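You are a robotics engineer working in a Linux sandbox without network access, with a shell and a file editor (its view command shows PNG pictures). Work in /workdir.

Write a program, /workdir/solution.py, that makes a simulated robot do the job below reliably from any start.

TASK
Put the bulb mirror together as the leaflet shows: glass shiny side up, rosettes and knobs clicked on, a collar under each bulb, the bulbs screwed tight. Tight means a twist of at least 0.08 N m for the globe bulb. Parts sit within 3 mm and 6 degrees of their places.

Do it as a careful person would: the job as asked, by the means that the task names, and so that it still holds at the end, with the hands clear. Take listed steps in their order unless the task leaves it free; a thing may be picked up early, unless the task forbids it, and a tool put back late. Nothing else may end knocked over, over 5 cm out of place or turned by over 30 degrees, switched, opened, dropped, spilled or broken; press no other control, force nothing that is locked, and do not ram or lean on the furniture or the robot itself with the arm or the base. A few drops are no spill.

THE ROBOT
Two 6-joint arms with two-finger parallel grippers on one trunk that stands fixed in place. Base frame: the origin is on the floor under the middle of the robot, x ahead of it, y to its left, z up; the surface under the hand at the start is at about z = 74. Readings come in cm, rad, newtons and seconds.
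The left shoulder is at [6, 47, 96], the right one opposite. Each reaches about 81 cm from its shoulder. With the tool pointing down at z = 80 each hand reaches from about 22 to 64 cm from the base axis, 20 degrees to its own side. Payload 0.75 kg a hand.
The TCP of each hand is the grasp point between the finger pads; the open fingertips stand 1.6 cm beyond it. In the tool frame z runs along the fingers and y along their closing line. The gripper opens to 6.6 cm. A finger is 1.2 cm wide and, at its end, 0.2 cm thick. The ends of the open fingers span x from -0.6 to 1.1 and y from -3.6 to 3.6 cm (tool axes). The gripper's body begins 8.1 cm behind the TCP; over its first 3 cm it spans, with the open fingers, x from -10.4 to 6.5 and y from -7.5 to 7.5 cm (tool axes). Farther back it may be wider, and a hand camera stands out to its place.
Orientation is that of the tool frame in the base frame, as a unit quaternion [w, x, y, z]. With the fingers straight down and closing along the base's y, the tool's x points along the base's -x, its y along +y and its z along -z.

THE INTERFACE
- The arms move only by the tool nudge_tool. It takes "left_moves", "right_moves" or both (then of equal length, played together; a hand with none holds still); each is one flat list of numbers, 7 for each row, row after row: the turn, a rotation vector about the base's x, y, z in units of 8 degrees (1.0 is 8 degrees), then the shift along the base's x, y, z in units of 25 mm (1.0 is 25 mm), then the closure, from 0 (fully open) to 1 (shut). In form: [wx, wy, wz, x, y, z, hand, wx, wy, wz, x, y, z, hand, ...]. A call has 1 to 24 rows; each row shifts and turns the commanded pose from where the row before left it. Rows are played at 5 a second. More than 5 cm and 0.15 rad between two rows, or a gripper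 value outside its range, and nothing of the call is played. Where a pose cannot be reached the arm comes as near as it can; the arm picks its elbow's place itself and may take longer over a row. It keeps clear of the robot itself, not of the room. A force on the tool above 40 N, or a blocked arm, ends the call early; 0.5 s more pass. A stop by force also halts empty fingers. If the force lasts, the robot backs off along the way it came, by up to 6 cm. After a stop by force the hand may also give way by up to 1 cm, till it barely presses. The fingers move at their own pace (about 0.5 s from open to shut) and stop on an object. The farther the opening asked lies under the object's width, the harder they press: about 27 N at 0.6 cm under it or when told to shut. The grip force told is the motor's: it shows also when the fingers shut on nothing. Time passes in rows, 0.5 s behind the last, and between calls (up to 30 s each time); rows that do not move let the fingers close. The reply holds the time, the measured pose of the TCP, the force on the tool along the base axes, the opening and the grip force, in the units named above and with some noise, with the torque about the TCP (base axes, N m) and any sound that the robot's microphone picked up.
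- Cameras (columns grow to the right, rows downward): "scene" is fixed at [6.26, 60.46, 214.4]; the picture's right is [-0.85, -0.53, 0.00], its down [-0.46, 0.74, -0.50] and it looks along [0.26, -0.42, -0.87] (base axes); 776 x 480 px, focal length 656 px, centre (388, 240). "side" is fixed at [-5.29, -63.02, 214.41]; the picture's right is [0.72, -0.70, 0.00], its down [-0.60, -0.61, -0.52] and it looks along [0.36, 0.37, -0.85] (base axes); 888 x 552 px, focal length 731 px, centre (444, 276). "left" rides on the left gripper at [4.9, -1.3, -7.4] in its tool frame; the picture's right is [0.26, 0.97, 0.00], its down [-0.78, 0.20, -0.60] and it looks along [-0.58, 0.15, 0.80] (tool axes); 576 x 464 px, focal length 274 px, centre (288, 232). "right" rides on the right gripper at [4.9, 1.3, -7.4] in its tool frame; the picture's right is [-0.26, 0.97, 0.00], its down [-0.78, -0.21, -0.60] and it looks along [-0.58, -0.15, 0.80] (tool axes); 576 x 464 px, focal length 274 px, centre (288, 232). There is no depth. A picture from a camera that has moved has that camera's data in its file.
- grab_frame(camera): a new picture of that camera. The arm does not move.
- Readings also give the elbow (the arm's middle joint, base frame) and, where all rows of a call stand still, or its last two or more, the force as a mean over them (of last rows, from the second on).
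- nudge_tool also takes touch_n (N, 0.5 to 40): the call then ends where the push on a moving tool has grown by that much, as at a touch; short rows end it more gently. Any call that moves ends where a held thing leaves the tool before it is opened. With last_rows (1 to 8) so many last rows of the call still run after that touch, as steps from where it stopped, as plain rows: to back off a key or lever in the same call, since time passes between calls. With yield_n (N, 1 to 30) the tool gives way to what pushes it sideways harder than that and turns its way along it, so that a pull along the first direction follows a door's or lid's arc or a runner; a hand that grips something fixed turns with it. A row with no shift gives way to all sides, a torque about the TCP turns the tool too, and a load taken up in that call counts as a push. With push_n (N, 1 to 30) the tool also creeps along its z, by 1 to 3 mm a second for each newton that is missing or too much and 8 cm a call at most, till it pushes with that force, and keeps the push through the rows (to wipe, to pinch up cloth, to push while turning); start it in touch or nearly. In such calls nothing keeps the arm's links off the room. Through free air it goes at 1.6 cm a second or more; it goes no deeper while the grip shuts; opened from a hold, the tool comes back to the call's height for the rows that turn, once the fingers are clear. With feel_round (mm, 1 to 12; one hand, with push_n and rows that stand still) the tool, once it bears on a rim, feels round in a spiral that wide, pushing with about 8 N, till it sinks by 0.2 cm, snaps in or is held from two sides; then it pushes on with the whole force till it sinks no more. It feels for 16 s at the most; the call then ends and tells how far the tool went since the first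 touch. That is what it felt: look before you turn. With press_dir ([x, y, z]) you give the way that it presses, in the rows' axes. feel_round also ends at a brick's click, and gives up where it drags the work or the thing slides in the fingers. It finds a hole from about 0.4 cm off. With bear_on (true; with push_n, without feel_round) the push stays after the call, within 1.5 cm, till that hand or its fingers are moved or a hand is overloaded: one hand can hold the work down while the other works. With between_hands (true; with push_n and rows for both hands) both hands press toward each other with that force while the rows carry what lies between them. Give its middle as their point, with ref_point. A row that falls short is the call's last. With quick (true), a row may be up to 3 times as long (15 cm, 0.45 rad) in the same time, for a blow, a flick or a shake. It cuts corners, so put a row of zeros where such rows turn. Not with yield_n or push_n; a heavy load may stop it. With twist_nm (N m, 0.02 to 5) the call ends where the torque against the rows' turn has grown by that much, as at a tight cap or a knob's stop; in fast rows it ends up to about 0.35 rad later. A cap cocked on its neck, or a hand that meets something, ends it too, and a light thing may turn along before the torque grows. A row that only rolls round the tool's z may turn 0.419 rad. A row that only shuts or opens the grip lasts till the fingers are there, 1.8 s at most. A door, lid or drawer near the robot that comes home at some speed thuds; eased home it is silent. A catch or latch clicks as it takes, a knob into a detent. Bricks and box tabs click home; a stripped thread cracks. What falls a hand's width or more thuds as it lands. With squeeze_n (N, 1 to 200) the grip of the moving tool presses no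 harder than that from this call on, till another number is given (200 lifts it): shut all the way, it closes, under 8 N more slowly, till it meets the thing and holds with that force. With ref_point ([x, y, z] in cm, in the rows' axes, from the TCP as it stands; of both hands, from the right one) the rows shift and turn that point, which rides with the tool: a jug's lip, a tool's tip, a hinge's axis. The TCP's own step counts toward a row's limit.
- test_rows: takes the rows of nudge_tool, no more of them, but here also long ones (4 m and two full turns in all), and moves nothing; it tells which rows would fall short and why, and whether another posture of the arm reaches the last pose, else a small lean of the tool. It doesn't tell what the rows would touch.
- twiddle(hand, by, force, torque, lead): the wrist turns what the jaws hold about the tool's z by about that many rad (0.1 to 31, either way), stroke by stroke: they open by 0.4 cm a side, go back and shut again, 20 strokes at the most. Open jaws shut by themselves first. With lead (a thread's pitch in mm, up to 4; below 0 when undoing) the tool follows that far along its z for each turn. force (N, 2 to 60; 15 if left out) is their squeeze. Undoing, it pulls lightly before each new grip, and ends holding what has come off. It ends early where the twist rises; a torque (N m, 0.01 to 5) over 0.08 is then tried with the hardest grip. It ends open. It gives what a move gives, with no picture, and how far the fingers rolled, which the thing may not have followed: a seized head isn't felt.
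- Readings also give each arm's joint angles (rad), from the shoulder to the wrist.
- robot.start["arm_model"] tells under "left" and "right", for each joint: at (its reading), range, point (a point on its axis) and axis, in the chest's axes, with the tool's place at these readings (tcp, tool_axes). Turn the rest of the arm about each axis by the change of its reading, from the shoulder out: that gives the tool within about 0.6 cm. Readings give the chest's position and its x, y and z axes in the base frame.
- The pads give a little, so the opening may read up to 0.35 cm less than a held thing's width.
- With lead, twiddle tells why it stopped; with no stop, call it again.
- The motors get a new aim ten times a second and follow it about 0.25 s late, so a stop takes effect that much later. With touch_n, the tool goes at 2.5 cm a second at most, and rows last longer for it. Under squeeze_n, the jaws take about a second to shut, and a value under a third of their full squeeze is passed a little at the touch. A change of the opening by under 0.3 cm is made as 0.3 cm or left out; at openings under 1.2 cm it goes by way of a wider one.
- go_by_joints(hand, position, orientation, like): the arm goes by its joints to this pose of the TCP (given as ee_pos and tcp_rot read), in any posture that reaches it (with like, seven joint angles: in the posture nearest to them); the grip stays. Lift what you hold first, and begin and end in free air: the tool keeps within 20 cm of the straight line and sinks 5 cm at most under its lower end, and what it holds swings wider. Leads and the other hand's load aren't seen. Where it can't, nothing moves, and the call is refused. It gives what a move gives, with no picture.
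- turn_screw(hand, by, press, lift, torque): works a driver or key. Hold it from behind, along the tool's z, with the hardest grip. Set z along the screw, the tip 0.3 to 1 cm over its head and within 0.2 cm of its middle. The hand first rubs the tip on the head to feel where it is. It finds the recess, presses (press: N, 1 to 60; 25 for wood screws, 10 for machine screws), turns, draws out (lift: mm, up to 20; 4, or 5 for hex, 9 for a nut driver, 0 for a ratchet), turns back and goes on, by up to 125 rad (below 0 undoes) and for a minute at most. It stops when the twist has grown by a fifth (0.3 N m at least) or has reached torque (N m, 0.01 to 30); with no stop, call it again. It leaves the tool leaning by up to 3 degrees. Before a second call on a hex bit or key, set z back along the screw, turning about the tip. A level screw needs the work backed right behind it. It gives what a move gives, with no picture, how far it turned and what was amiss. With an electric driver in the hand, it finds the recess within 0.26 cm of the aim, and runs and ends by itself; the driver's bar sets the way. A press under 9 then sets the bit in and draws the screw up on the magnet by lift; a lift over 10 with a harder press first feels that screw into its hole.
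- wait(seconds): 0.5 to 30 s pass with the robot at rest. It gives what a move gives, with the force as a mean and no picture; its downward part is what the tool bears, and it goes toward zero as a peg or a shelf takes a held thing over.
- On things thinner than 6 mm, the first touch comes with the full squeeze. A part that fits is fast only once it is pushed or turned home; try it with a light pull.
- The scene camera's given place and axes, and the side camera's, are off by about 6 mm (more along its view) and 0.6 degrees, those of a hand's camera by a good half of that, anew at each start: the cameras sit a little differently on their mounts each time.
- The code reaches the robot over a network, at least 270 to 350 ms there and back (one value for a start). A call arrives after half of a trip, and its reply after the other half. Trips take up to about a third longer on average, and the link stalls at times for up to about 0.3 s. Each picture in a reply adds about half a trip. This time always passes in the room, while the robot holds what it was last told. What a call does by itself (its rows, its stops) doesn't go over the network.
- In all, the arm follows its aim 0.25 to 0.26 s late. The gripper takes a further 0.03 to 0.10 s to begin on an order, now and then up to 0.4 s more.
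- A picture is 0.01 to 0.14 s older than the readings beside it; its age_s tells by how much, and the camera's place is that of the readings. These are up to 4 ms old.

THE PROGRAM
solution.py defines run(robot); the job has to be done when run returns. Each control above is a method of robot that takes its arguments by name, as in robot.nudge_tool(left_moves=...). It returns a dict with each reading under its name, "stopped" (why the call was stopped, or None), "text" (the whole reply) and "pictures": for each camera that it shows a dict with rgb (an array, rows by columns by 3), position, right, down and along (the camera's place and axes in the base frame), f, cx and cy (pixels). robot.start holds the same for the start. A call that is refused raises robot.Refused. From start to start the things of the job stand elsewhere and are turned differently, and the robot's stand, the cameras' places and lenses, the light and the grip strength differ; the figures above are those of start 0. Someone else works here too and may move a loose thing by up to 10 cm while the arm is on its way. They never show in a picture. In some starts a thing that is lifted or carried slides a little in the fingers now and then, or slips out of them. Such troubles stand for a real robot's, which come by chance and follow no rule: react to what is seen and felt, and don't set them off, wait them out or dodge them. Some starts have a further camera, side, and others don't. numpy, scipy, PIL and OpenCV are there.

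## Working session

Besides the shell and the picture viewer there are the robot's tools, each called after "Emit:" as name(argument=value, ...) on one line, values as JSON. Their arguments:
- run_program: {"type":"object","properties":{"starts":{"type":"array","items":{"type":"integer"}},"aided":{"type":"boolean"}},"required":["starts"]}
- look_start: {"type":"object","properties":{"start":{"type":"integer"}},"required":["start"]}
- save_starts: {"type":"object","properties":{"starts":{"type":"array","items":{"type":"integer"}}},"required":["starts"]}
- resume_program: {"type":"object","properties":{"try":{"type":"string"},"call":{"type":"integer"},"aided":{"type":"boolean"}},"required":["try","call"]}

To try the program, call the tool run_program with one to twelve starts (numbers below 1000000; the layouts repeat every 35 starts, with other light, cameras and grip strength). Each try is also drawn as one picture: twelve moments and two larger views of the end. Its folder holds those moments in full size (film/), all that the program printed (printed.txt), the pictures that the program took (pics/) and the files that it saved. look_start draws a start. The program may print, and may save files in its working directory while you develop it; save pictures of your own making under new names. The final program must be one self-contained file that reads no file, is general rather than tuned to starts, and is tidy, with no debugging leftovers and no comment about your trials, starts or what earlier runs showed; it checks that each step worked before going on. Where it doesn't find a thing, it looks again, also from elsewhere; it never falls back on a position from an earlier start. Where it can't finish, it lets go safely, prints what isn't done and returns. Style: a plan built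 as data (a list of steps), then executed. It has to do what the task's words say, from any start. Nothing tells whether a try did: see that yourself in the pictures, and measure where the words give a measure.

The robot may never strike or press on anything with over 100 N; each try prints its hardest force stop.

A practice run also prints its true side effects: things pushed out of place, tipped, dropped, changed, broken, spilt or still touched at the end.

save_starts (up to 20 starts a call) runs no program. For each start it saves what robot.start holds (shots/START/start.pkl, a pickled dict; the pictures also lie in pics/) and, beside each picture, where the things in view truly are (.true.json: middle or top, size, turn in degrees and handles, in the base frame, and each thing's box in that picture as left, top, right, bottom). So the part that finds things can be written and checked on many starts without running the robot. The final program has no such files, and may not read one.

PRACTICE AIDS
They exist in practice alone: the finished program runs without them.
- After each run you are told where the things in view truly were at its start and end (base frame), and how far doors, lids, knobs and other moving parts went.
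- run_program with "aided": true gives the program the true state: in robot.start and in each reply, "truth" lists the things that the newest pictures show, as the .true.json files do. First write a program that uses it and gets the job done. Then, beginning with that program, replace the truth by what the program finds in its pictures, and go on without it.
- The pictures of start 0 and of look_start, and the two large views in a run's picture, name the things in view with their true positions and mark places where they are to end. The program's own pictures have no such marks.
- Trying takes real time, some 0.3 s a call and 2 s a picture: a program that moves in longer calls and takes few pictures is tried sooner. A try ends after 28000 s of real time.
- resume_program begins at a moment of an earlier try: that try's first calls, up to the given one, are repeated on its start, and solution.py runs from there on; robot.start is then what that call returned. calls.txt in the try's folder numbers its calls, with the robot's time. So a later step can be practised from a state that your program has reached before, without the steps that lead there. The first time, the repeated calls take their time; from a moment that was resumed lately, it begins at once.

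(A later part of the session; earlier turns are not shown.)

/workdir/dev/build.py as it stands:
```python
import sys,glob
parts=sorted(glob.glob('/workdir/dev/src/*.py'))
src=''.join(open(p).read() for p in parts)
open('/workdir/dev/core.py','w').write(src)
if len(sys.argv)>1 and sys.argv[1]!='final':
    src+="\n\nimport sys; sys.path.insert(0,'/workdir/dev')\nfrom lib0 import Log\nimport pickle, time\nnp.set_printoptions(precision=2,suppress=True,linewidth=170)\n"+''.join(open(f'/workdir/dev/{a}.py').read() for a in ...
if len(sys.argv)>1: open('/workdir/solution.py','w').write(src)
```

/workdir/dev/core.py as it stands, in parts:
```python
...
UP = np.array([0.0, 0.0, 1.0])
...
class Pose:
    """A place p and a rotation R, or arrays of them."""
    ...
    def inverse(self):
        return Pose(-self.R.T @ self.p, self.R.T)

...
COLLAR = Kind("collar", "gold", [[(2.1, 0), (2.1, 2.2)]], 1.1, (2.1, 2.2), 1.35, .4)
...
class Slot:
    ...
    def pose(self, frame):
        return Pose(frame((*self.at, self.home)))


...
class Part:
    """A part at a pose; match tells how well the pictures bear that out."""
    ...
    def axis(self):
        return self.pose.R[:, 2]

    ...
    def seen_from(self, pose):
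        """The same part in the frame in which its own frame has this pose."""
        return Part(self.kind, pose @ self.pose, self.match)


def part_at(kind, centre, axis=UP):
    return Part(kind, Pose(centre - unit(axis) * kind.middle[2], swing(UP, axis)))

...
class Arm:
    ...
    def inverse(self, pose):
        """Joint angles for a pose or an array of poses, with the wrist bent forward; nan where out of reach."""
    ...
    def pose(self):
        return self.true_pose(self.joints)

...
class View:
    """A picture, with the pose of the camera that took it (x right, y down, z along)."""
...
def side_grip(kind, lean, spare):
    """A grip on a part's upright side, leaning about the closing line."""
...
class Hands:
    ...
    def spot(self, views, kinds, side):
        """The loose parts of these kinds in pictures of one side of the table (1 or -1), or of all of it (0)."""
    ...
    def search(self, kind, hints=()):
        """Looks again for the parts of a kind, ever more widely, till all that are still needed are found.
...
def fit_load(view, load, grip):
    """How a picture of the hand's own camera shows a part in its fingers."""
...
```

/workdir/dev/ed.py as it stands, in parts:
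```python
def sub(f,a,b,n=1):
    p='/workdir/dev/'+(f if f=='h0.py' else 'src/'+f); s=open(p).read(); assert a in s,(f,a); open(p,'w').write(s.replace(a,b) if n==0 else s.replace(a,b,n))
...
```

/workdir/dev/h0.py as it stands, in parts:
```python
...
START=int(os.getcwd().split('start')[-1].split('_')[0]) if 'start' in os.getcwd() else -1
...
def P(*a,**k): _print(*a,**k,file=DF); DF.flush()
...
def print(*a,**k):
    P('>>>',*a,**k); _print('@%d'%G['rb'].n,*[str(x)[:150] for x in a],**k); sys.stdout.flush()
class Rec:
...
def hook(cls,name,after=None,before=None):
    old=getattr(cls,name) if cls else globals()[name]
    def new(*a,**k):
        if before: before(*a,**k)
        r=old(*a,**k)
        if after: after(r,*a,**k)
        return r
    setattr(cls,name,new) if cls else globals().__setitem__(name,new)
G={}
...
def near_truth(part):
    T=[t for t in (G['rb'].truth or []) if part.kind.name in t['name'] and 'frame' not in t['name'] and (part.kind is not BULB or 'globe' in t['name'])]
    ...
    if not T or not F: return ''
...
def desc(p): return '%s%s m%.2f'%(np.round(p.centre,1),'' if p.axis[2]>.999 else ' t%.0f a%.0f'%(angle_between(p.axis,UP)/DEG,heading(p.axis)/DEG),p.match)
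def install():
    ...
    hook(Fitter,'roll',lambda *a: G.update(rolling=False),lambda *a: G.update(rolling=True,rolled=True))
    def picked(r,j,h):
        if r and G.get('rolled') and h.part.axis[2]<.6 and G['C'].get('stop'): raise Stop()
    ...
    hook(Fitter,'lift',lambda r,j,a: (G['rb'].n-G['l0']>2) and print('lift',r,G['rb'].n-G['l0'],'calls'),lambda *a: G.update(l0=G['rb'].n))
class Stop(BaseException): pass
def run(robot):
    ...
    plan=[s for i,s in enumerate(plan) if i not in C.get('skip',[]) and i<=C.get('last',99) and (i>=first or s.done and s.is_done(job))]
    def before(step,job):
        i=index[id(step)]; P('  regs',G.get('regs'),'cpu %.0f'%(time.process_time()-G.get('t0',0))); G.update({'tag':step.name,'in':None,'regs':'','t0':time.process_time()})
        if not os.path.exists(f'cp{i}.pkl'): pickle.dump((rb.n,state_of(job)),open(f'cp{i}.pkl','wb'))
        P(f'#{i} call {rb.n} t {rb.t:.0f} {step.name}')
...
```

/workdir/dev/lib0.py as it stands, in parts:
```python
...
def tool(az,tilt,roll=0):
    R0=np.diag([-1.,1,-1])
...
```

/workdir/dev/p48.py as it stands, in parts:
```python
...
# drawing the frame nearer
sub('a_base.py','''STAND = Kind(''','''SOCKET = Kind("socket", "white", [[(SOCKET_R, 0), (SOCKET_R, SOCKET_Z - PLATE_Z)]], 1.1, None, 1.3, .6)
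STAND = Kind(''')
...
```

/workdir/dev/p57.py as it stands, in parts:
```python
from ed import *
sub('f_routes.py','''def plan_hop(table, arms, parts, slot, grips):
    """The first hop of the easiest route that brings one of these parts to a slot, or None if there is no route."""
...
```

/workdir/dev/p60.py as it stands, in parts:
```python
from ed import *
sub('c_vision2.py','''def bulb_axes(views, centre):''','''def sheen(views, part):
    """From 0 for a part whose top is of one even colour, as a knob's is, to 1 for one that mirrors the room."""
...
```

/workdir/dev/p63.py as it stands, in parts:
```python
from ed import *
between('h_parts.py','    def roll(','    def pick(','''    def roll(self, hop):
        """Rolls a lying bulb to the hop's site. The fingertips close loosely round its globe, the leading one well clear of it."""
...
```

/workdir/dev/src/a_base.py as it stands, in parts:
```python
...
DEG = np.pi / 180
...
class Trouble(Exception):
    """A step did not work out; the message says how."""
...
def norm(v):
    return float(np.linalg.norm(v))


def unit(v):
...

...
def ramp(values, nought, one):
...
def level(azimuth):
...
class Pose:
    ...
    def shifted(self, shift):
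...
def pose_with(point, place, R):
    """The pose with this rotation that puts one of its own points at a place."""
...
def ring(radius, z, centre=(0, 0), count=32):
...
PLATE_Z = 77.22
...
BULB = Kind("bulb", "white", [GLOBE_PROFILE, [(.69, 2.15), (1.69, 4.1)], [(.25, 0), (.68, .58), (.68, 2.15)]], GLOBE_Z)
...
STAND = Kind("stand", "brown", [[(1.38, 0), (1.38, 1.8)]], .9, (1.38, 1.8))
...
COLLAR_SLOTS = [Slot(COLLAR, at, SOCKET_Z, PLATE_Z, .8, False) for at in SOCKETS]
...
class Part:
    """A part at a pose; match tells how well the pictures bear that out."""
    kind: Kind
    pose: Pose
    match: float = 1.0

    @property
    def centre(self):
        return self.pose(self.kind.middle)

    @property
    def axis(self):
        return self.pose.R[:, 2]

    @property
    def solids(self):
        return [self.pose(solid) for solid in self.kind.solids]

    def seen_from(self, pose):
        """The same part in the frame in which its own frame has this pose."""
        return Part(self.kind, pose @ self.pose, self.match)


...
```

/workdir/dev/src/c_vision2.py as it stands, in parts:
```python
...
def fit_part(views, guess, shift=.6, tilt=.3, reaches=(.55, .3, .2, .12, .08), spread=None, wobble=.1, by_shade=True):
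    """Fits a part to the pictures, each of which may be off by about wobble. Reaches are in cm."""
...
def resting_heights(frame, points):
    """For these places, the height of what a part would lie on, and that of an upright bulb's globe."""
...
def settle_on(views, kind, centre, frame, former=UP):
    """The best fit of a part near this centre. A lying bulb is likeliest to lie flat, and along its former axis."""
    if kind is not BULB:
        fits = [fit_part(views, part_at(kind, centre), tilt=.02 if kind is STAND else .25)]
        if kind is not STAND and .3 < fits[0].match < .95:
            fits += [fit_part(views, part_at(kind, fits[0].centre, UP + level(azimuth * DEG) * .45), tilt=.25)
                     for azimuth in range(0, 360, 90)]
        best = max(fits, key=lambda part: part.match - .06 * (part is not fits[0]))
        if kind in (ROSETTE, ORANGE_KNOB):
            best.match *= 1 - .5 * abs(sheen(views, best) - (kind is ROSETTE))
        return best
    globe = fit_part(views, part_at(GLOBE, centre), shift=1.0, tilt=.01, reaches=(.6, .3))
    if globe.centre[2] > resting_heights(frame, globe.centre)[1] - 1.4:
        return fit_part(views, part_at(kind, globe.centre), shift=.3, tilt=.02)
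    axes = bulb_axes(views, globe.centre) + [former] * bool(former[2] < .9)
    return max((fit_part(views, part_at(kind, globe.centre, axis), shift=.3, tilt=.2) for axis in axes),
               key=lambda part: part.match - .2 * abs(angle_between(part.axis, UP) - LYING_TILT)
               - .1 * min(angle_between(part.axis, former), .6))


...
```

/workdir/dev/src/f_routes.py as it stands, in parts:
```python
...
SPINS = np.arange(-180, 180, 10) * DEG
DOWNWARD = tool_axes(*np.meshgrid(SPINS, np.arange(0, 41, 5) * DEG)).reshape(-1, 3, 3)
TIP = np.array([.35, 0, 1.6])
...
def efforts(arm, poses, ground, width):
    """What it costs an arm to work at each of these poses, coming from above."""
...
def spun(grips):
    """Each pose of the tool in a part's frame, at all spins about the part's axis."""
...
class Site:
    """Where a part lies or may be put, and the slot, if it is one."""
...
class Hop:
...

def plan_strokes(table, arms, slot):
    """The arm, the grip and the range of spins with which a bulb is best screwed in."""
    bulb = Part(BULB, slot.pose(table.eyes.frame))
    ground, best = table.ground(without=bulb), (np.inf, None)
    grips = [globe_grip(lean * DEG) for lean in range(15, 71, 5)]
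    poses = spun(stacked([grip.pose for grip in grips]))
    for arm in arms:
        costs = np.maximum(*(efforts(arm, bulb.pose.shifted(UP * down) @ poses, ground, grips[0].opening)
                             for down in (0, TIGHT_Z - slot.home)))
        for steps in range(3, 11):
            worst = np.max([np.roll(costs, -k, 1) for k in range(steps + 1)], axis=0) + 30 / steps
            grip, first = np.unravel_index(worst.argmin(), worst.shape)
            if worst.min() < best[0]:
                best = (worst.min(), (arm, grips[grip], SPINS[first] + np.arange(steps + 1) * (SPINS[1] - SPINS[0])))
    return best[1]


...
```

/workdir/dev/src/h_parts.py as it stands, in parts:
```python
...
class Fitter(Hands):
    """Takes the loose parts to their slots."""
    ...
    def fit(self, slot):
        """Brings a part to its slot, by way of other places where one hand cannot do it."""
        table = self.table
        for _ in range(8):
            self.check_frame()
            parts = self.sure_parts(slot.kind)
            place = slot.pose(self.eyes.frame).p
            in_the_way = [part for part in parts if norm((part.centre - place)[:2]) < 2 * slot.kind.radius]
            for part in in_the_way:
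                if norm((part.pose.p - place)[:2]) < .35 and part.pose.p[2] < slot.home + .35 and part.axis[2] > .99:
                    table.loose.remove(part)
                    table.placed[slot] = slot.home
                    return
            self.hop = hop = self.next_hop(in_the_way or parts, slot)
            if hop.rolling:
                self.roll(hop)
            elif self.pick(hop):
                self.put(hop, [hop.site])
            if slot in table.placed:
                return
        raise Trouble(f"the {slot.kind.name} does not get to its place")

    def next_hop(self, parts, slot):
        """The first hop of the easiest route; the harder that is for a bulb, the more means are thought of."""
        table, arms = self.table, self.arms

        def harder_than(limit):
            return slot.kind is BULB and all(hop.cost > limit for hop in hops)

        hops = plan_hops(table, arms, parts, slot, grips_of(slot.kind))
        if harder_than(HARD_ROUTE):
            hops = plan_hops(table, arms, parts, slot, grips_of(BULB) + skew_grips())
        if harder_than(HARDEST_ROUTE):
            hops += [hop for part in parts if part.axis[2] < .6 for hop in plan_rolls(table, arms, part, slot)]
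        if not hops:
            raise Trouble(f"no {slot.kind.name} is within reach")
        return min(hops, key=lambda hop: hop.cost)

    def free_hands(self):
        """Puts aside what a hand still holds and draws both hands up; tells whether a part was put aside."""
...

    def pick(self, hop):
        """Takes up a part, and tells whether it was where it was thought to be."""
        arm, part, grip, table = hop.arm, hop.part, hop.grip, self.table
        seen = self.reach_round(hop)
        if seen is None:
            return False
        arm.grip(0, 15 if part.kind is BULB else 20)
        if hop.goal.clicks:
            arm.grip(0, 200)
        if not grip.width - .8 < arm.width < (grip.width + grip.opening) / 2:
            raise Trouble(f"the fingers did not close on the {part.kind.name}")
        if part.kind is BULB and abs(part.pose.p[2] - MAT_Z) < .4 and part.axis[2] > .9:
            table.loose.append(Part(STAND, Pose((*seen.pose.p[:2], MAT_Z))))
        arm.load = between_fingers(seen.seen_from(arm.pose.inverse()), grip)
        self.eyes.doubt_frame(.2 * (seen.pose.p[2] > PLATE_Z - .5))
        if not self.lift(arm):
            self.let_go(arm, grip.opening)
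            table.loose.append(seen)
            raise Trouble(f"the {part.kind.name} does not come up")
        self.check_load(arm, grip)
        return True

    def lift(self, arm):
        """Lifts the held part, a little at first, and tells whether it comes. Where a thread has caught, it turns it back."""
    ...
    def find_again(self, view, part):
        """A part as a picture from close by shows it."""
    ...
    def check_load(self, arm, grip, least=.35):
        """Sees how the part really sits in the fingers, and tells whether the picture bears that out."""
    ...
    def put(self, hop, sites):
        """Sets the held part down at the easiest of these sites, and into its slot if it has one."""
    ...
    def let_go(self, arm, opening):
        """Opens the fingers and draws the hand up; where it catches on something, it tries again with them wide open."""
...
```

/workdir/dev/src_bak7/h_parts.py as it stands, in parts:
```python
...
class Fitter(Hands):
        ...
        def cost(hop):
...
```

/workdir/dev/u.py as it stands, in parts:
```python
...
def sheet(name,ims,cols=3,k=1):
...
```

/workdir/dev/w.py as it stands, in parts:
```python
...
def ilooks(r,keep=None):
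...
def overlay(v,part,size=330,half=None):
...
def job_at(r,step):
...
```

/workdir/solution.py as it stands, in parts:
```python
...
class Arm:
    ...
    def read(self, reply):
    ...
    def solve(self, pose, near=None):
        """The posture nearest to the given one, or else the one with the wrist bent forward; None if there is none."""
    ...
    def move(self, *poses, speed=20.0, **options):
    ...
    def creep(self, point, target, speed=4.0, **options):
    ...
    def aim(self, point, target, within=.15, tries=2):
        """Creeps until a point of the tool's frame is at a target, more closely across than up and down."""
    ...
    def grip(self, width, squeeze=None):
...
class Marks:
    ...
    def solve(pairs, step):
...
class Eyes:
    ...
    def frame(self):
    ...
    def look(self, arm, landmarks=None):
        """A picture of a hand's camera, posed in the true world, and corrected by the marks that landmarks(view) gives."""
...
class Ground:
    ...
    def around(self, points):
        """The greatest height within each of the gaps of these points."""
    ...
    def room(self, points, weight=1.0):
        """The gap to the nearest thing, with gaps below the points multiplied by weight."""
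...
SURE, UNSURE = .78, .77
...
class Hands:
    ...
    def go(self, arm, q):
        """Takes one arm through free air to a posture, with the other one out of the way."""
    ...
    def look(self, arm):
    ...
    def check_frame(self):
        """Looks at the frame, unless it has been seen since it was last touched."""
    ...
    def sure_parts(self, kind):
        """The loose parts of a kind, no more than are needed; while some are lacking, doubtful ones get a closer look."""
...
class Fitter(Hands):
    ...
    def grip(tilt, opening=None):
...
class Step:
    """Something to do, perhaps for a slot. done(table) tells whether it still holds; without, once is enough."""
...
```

```bash
cd /workdir/dev; cat > q70.py <<'E'
from w import *
import json,glob
def view_of(run,n):
    p=glob.glob(f'/workdir/runs/{run}/pics/{n:03d}_*.png')[0]; d=json.load(open(p[:-3]+'json')); d['rgb']=cv2.imread(p)[:,:,::-1].copy(); v=View(d)
    s=1 if 'right' in p else -1
    R=np.column_stack([[-.26*s,.97,0],[-.78,-.21*s,-.6],[-.58,-.15*s,.8]]); M=Pose((4.9,1.3*s,-7.4),Rotation.from_matrix(R).as_matrix())
    v.tool=v.pose@M.inverse(); v.n=n; return v
ims=[]
for n in (446,382,424,535):
    v=view_of('058_start888',n)
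    lean=np.arctan2(-(v.tool.R.T@UP)[0],-(v.tool.R.T@UP)[2]); g=side_grip(COLLAR,-lean if 0 else lean,1.2)
    load=Part(COLLAR,g.pose.inverse()); 
    if load.axis@(v.tool.R.T@UP)<.95: g=side_grip(COLLAR,-lean,1.2); load=Part(COLLAR,g.pose.inverse())
    s=fit_load(v,load,g); print(n,'planned',load.centre,load.axis,'seen',s.centre,s.axis,round(s.match,2)); ims.append(overlay(v,s.seen_from(v.tool)))
    for slide in (1,1.5,2):
        s=fit_load(v,part_at(COLLAR,load.centre+UP*slide,load.axis),g); print('   ',slide,s.centre,s.axis,round(s.match,2)); ims.append(overlay(v,s.seen_from(v.tool)))
sheet('a',ims,4)
E
python3 q70.py; python3 - <<'E'
import re,glob,numpy as np
rows=[]
for f in sorted(glob.glob('/workdir/runs/04*/detail.txt')):
    step=''
    for l in open(f):
        if l.startswith('#'): step=l
        m=re.search(r'load (\d\.\d+) \[([^\]]*)\] lean (-?\d+)',l)
        if m and 'bulb' not in step:
            k=[k for k in('collar','rosette','knob') if k in step]
            if k: rows.append((k[0],float(m[1]),*map(float,m[2].split()),int(m[3]),f[14:26]))
for k in('collar','rosette','knob'):
    R=[r for r in rows if r[0]==k]; A=np.array([r[1:6] for r in R])
    if len(A): print(k,len(A),'match',np.percentile(A[:,0],[0,1,5,50]),'z',np.percentile(A[:,3],[0,5,50,95,99,100]),'x',np.percentile(A[:,1],[0,5,50,95,100]))
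E
```

```text
446 planned [0.38 0.   0.95] [-0.13  0.   -0.99] seen [ 0.07 -0.1   0.77] [-0.14  0.   -0.99] 0.25
    1 [ 0.27 -0.02  2.02] [-0.13  0.   -0.99] 0.24
    1.5 [0.27 0.02 2.71] [-0.06 -0.01 -1.  ] 0.27
    2 [ 0.17 -0.01  3.12] [-0.08 -0.01 -1.  ] 0.27
382 planned [0.36 0.   0.92] [-0.04  0.   -1.  ] seen [ 1.04 -0.11  0.51] [ 0.01  0.   -1.  ] 0.85
    1 [ 0.77 -0.11  2.12] [ 0.33 -0.   -0.94] 0.56
    1.5 [ 0.75 -0.12  2.16] [ 0.34 -0.   -0.94] 0.58
    2 [ 0.73 -0.12  2.18] [ 0.35 -0.   -0.93] 0.6
424 planned [0.36 0.   0.93] [-0.06  0.   -1.  ] seen [ 1.14 -0.1   0.47] [ 0.  0. -1.] 0.9
    1 [ 0.9  -0.1   2.07] [ 0.29 -0.   -0.96] 0.6
    1.5 [ 0.88 -0.1   2.1 ] [ 0.3  -0.   -0.95] 0.61
    2 [ 0.86 -0.11  2.13] [ 0.31 -0.   -0.95] 0.62
535 planned [0.45 0.   1.01] [-0.42  0.   -0.91] seen [ 1.1  -0.13  0.67] [-0.41  0.   -0.91] 0.85
    1 [ 1.09 -0.13  0.69] [-0.41  0.   -0.91] 0.85
    1.5 [ 1.09 -0.13  0.69] [-0.41  0.   -0.91] 0.85
    2 [ 0.75 -0.1   2.2 ] [-0.37 -0.   -0.93] 0.39
collar 527 match [0.64 0.7  0.72 0.83] z [0.5    0.72   0.92   1.28   1.4448 2.45  ] x [-0.08   0.11   0.37   0.597  0.83 ]
rosette 319 match [0.58 0.7  0.75 0.87] z [0.89   0.96   1.21   1.5    1.7082 1.72  ] x [0.08  0.19  0.34  0.471 0.55 ]
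knob 147 match [0.61  0.643 0.693 0.8  ] z [0.86   0.946  1.19   1.4    1.4516 1.47  ] x [0.02  0.056 0.29  0.46  0.55 ]
```

View /workdir/v/a.png

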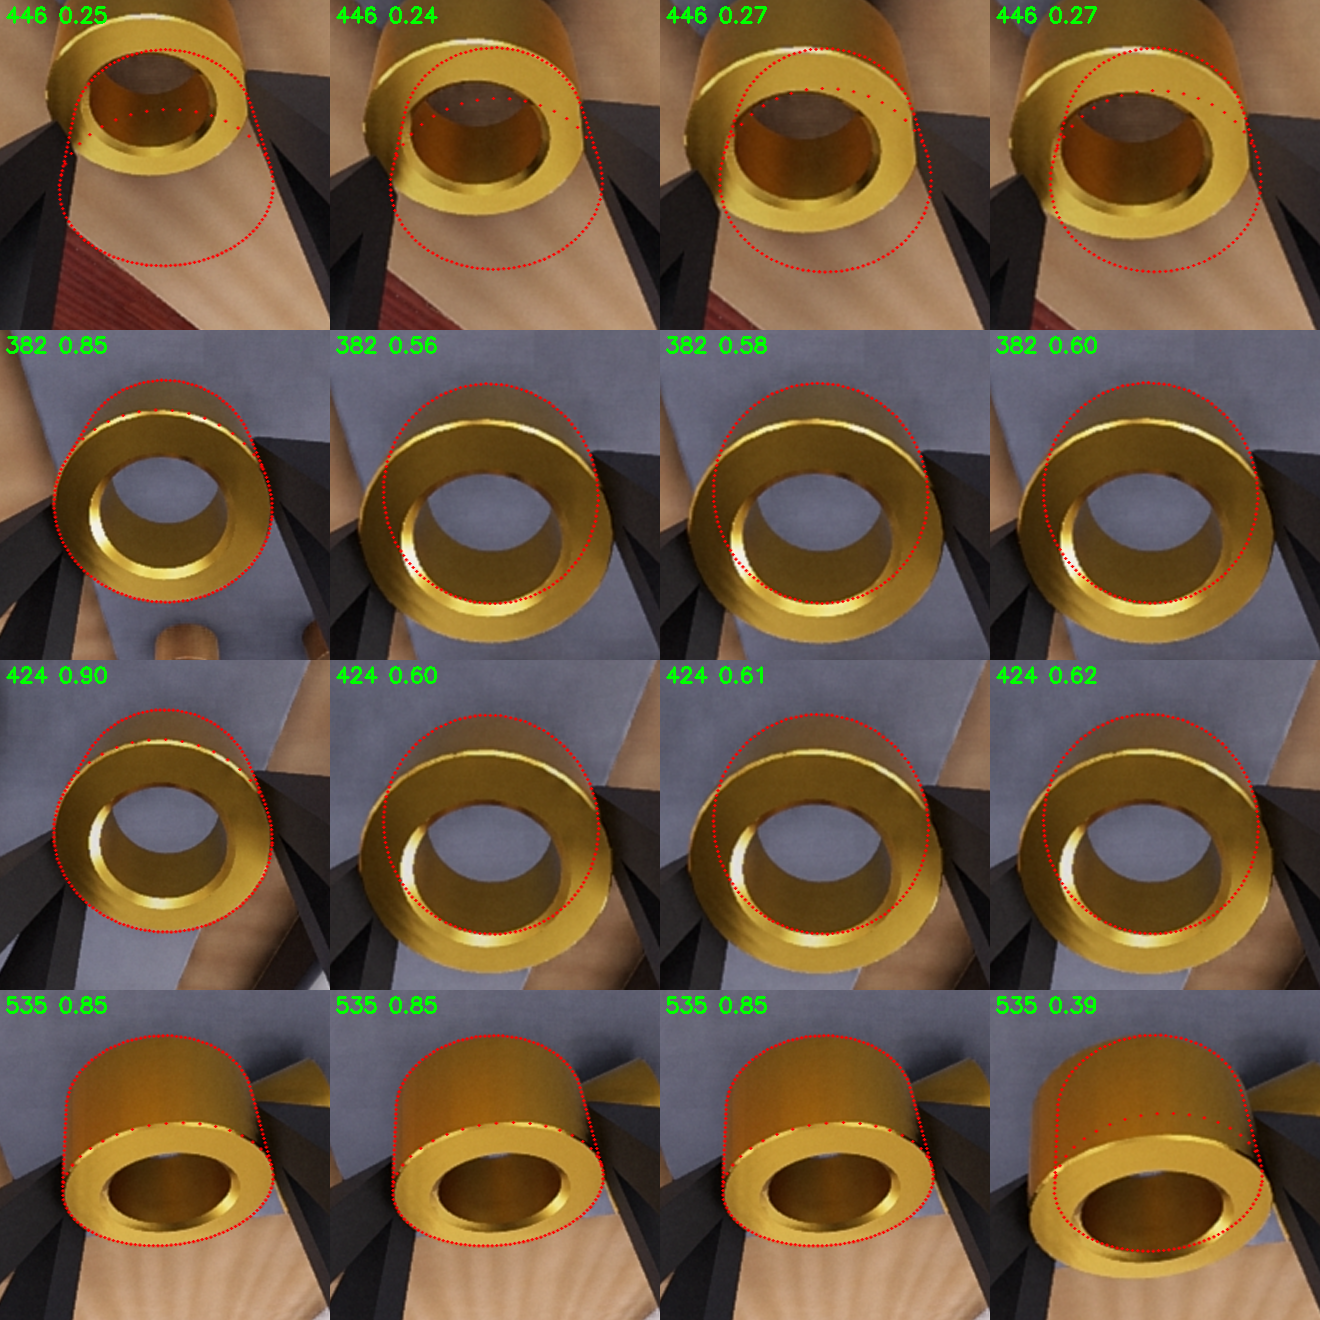

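```bash
cd /workdir/dev; cat > p64.py <<'E'
from ed import *
sub('c_vision2.py','''        best = max(fits, key=lambda part: part.match - .06 * (part is not fits[0]))
''','''        if kind is COLLAR and .1 < max(part.match for part in fits) < .85:
            raised = centre * (1, 1, 0) + UP * (resting_heights(frame, centre)[0] + kind.radius)
            fits += [fit_part(views, part_at(kind, raised, level(azimuth * DEG)), reaches=(.8, .55, .3, .2, .12, .08))
                     for azimuth in range(0, 360, 45)]
        best = max(fits, key=lambda part: part.match - .06 * (part is not fits[0]) - .04 * part.is_lying)
''')
sub('a_base.py','''    @property
    def solids(self):
        return [self.pose(solid) for solid in self.kind.solids]
''','''    @property
    def is_lying(self):
        return abs(self.axis[2]) < .6

    @property
    def solids(self):
        return [self.pose(solid) for solid in self.kind.solids]
''')
sub('h_parts.py','''        for _ in range(8):
            self.check_frame()
            parts = self.sure_parts(slot.kind)
''','''        for attempt in range(8):
            self.check_frame()
            parts = self.sure_parts(slot.kind)
            if on_edge := [part for part in parts if part.kind is COLLAR and part.is_lying]:
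                self.lay_flat(on_edge[0])
                continue
''')
sub('h_parts.py','elif self.pick(hop):','elif self.pick(hop, choosy=attempt < 2 and slot.kind is not BULB):')
sub('h_parts.py','if part.axis[2] < .6 for hop in plan_rolls','if part.is_lying for hop in plan_rolls')
sub('h_parts.py','''    def pick(self, hop):
        """Takes up a part, and tells whether it was where it was thought to be."""
''','''    def lay_flat(self, collar):
        """Tips a collar that stands on its edge onto a face, with the shut fingertips."""
        table = self.table
        arm, way, R = plan_tipping(table, self.arms, collar)
        arm.closure = 1
        self.go(arm, arm.solve(tipping_poses(collar, way, R)[0].shifted(UP * 6)))
        table.loose.remove(collar)
        seen = self.find_again(self.look(arm), collar)
        if seen.is_lying:
            way = unit(seen.axis * (1, 1, 0)) * np.sign(seen.axis @ way)
            start, end = tipping_poses(seen, way, R)
            arm.move(start.shifted(UP * 2), start, speed=6)
            arm.aim(TIP, start(TIP))
            arm.move(end, speed=2, loaded=True)
            self.let_go(arm, 0)
            seen = tipped_over(seen, way)
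        table.loose.append(Part(COLLAR, seen.pose, UNSURE))

    def pick(self, hop, choosy):
        """Takes up a part and tells whether it is held. If choosy, it sets back one that is not seen to sit well."""
''')
sub('h_parts.py','''        self.check_load(arm, grip)
        return True

    def lift(''','''        if self.check_load(arm, grip) or not choosy:
            return True
        arm.creep(TIP, arm.pose(TIP) - UP * 2.3, speed=2, loaded=True)
        self.let_go(arm, grip.opening)
        table.loose.append(Part(seen.kind, seen.pose, UNSURE))
        return False

    def lift(''')
sub('f_routes.py','''def plan_strokes(''','''def tipped_over(collar, way):
    """A collar after it has been tipped off its edge in a direction."""
    return part_at(COLLAR, collar.centre + way * (COLLAR.radius + COLLAR.height / 2) - UP * (COLLAR.radius - COLLAR.height / 2))


def tipping_poses(collar, way, R):
    """The tool's poses, with these axes, before and after its fingertips push the top of a collar on its edge."""
    return [pose_with(TIP, collar.centre + UP * 1.0 + way * ahead, R) for ahead in (-2.8, 1.9)]


def plan_tipping(table, arms, collar):
    """The arm, the direction and the tool's axes with which a collar is best tipped: into free room, toward the frame."""
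    grounds, best = (table.ground(), table.ground(without=collar)), (np.inf, None)
    for arm, side in itertools.product(arms, (1, -1)):
        way = side * unit(collar.axis * (1, 1, 0))
        flat = tipped_over(collar, way)
        costs = sum(efforts(arm, poses, ground, 0) for poses, ground in zip(tipping_poses(collar, way, DOWNWARD), grounds))
        costs += 16 * (1 + DOWNWARD[:, 2, 2]) + .5 * norm(flat.centre - table.eyes.frame.p - UP * PLATE_Z)
        costs += 20 * ramp(grounds[1].room(flat.solids[0] + UP * .5).min(), 0, -1.5)
        best = min(best, (costs.min(), (arm, way, DOWNWARD[costs.argmin()])), key=lambda entry: entry[0])
    if best[1] is None:
        raise Trouble("no hand can tip the collar over")
    return best[1]


def plan_strokes(''')
E
PYTHONPATH=. python3 p64.py; grep -n "def ramp" -A4 src/a_base.py; grep -n "def swing" -A10 src/a_base.py
python3 - <<'E'
s=open('/workdir/dev/h0.py').read()
s=s.replace("def picked(r,j,h):","def picked(r,j,h,**k):")
s=s.replace("class Stop(BaseException): pass","""    hook(Fitter,'lay_flat',lambda r,j,c: print('laid flat',desc(c),'->',desc(j.table.loose[-1])),lambda j,c: P('  lay_flat',desc(c),near_truth(c),'@%d'%G['rb'].n))
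    hook(None,'plan_tipping',lambda r,*a: P('  tipping',r[0].name,r[1],r[2][:,2],r[2][:,1]))
    if G['C'].get('blind'):
        old_check=Fitter.check_load
        def check(j,a,g,*x):
            r=old_check(j,a,g,*x)
            if sys._getframe(1).f_code.co_name=='pick' and not G.get('blinded'): G['blinded']=True; print('blinded'); return False
            return r
        Fitter.check_load=check
def stand_on_edge(job):
    rng=np.random.default_rng(START); T=job.table; arm=job.right; done=0
    for c in job.sure_parts(COLLAR):
        if done>=G['C']['edge']: break
        g=side_grip(COLLAR,45*DEG,1.2); cost=efforts(arm,c.pose@spun(g.pose),T.ground(without=c),g.opening)
        if cost.min()>12: continue
        ground=T.ground(without=c); sites=[]
        for _ in range(300):
            on=rng.random()<.25; p=job.eyes.frame((rng.uniform(-9,8),rng.uniform(-7,7),0) if on else (rng.uniform(-16,6),rng.uniform(-48,-21),0))
            h=ground.around(p+np.vstack([ring(r,0) for r in (0,1.2,2.4)]))[...,1]
            if h.max()-h.min()>.05 or h.max()>78 or (h.max()<74.5): continue
            s=Site(part_at(COLLAR,p+UP*(h.max()+2.1),level(rng.uniform(0,6.28))).pose)
            e=efforts(arm,s.pose@spun(g.pose),ground,g.opening)
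            if e.min()<14: sites.append(s)
            if len(sites)>2: break
        if not sites: continue
        hop=job.hop=Hop(arm,c,g,SPINS[cost.argmin()],sites[0],COLLAR_SLOTS[0],0)
        try:
            if job.pick(hop,False):
                job.put(hop,sites); q=T.loose.pop(); done+=1; G.setdefault('edged',[]).append(q); T.loose.append(Part(STAND,q.pose))
                print('on edge',desc(q),[(t['centre'],t['tilt']) for t in G['rb'].truth or [] if 'collar' in t['name'] and t['tilt']>20])
        except Trouble as t: print('edge failed',t); job.free_hands()
    T.loose=[p for p in T.loose if not any(p.kind is STAND and norm(p.pose.p-q.pose.p)<.01 for q in G.get('edged',[]))]
    job.search(COLLAR)
class Stop(BaseException): pass""")
s=s.replace("    def before(step,job):\n        i=index[id(step)];","    if C.get('edge'): e=Step('edge',stand_on_edge); index[id(e)]=13; plan.insert([index[id(s)] for s in plan].index(14),e)\n    def before(step,job):\n        i=index[id(step)];")
open('/workdir/dev/h0.py','w').write(s)
E
echo '{"*": {"tries": 3, "skip": [4,5,6,7,8,9,10,11,12,13], "last": 17, "edge": 2, "blind": 1}}' > cfg.json; python3 build.py h0; python3 lint.py ../solution.py | head; grep -n "hook(Fitter,'pick'" h0.py
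```

```text
65:def ramp(values, nought, one):
66-    return np.clip((values - nought) / (one - nought), 0, 1)
67-
68-
69-def heading(v):
77:def swing(start, end):
78-    """The smallest rotation that takes one direction to another."""
79-    cross = np.cross(start, end)
80-    return rot((unit(cross) if norm(cross) > 1e-9 else np.array([1.0, 0, 0])) * angle_between(start, end))
81-
82-
83-def tool_axes(azimuth, lean=0.0, roll=0.0):
84-    """Fingers pointing down, their tips swung out by lean toward azimuth, then rolled."""
85-    return rot_z(azimuth) @ rot_y(np.pi - lean) @ rot_z(roll)
86-
87-
undefined [('experiment', 2945)]
unused ['run', 'Log', 'engage']
long [2141, 2789, 2790, 2792, 2793, 2795, 2804, 2810, 2824, 2831, 2833, 2836, 2838, 2840, 2841, 2842, 2845, 2847, 2853, 2855, 2858, 2866, 2868, 2873, 2874, 2882, 2897, 2900, 2902, 2903, 2920, 2931, 2932, 2939, 2943, 2947, 2951, 2954] lines 2963
108:    hook(Fitter,'pick',picked)
```

```bash
cd /workdir/dev; sed -i 's/job.pick(hop,False)/job.pick(hop,choosy=False)/' h0.py; python3 build.py h0; cat > q71.py <<'E'
from w import *
import glob,time
for d in sorted(glob.glob('/workdir/runs/04[689]_start*')+glob.glob('/workdir/runs/05[12]_start*')):
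    r=d.split('/')[-1]
    try:
        V=[v for v in ilooks(r,lambda L:L['tag']=='map the table' and L['arm']=='right')][:8]
        job=job_at(r,3); job.table.loose=[]; t=time.process_time()
        P=job.spot(V,[COLLAR],-1)
        print(r,len(V),[('L' if p.is_lying else '')+'%.2f'%p.match for p in P],'%.0fs'%(time.process_time()-t),flush=True)
    except Exception as e: print(r,'err',e,flush=True)
E
nohup nice python3 q71.py > q71.txt 2>&1 &
sleep 20; cat q71.txt
```

```text
046_start185 8 ['0.97', '0.94', '0.93', '0.91', '0.90', '0.90'] 1s
046_start195 8 ['0.96', '0.93', '0.92', '0.91', '0.87', '0.84'] 1s
046_start196 8 ['0.95', '0.94', '0.92', '0.91', '0.89', '0.89'] 1s
046_start199 8 ['0.95', '0.94', '0.94', '0.92', '0.91', '0.86'] 1s
046_start202 8 ['0.95', '0.95', '0.93', '0.93', '0.92', '0.84'] 2s
046_start205 8 ['0.93', '0.93', '0.92', '0.91', '0.85', '0.84'] 1s
046_start207 8 ['0.96', '0.94', '0.92', '0.92', '0.83', '0.83'] 1s
046_start208 8 ['0.95', '0.93', '0.93', '0.92', '0.92', '0.90'] 1s
046_start209 8 ['0.97', '0.95', '0.94', '0.92', '0.89', '0.83'] 1s
046_start216 8 ['0.97', '0.95', '0.94', '0.94', '0.94', '0.93'] 1s
046_start702 8 ['0.96', '0.96', '0.95', '0.95', '0.94', '0.87'] 1s
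046_start703 8 ['0.93', '0.93', '0.92', '0.90', '0.90', '0.85'] 1s
```

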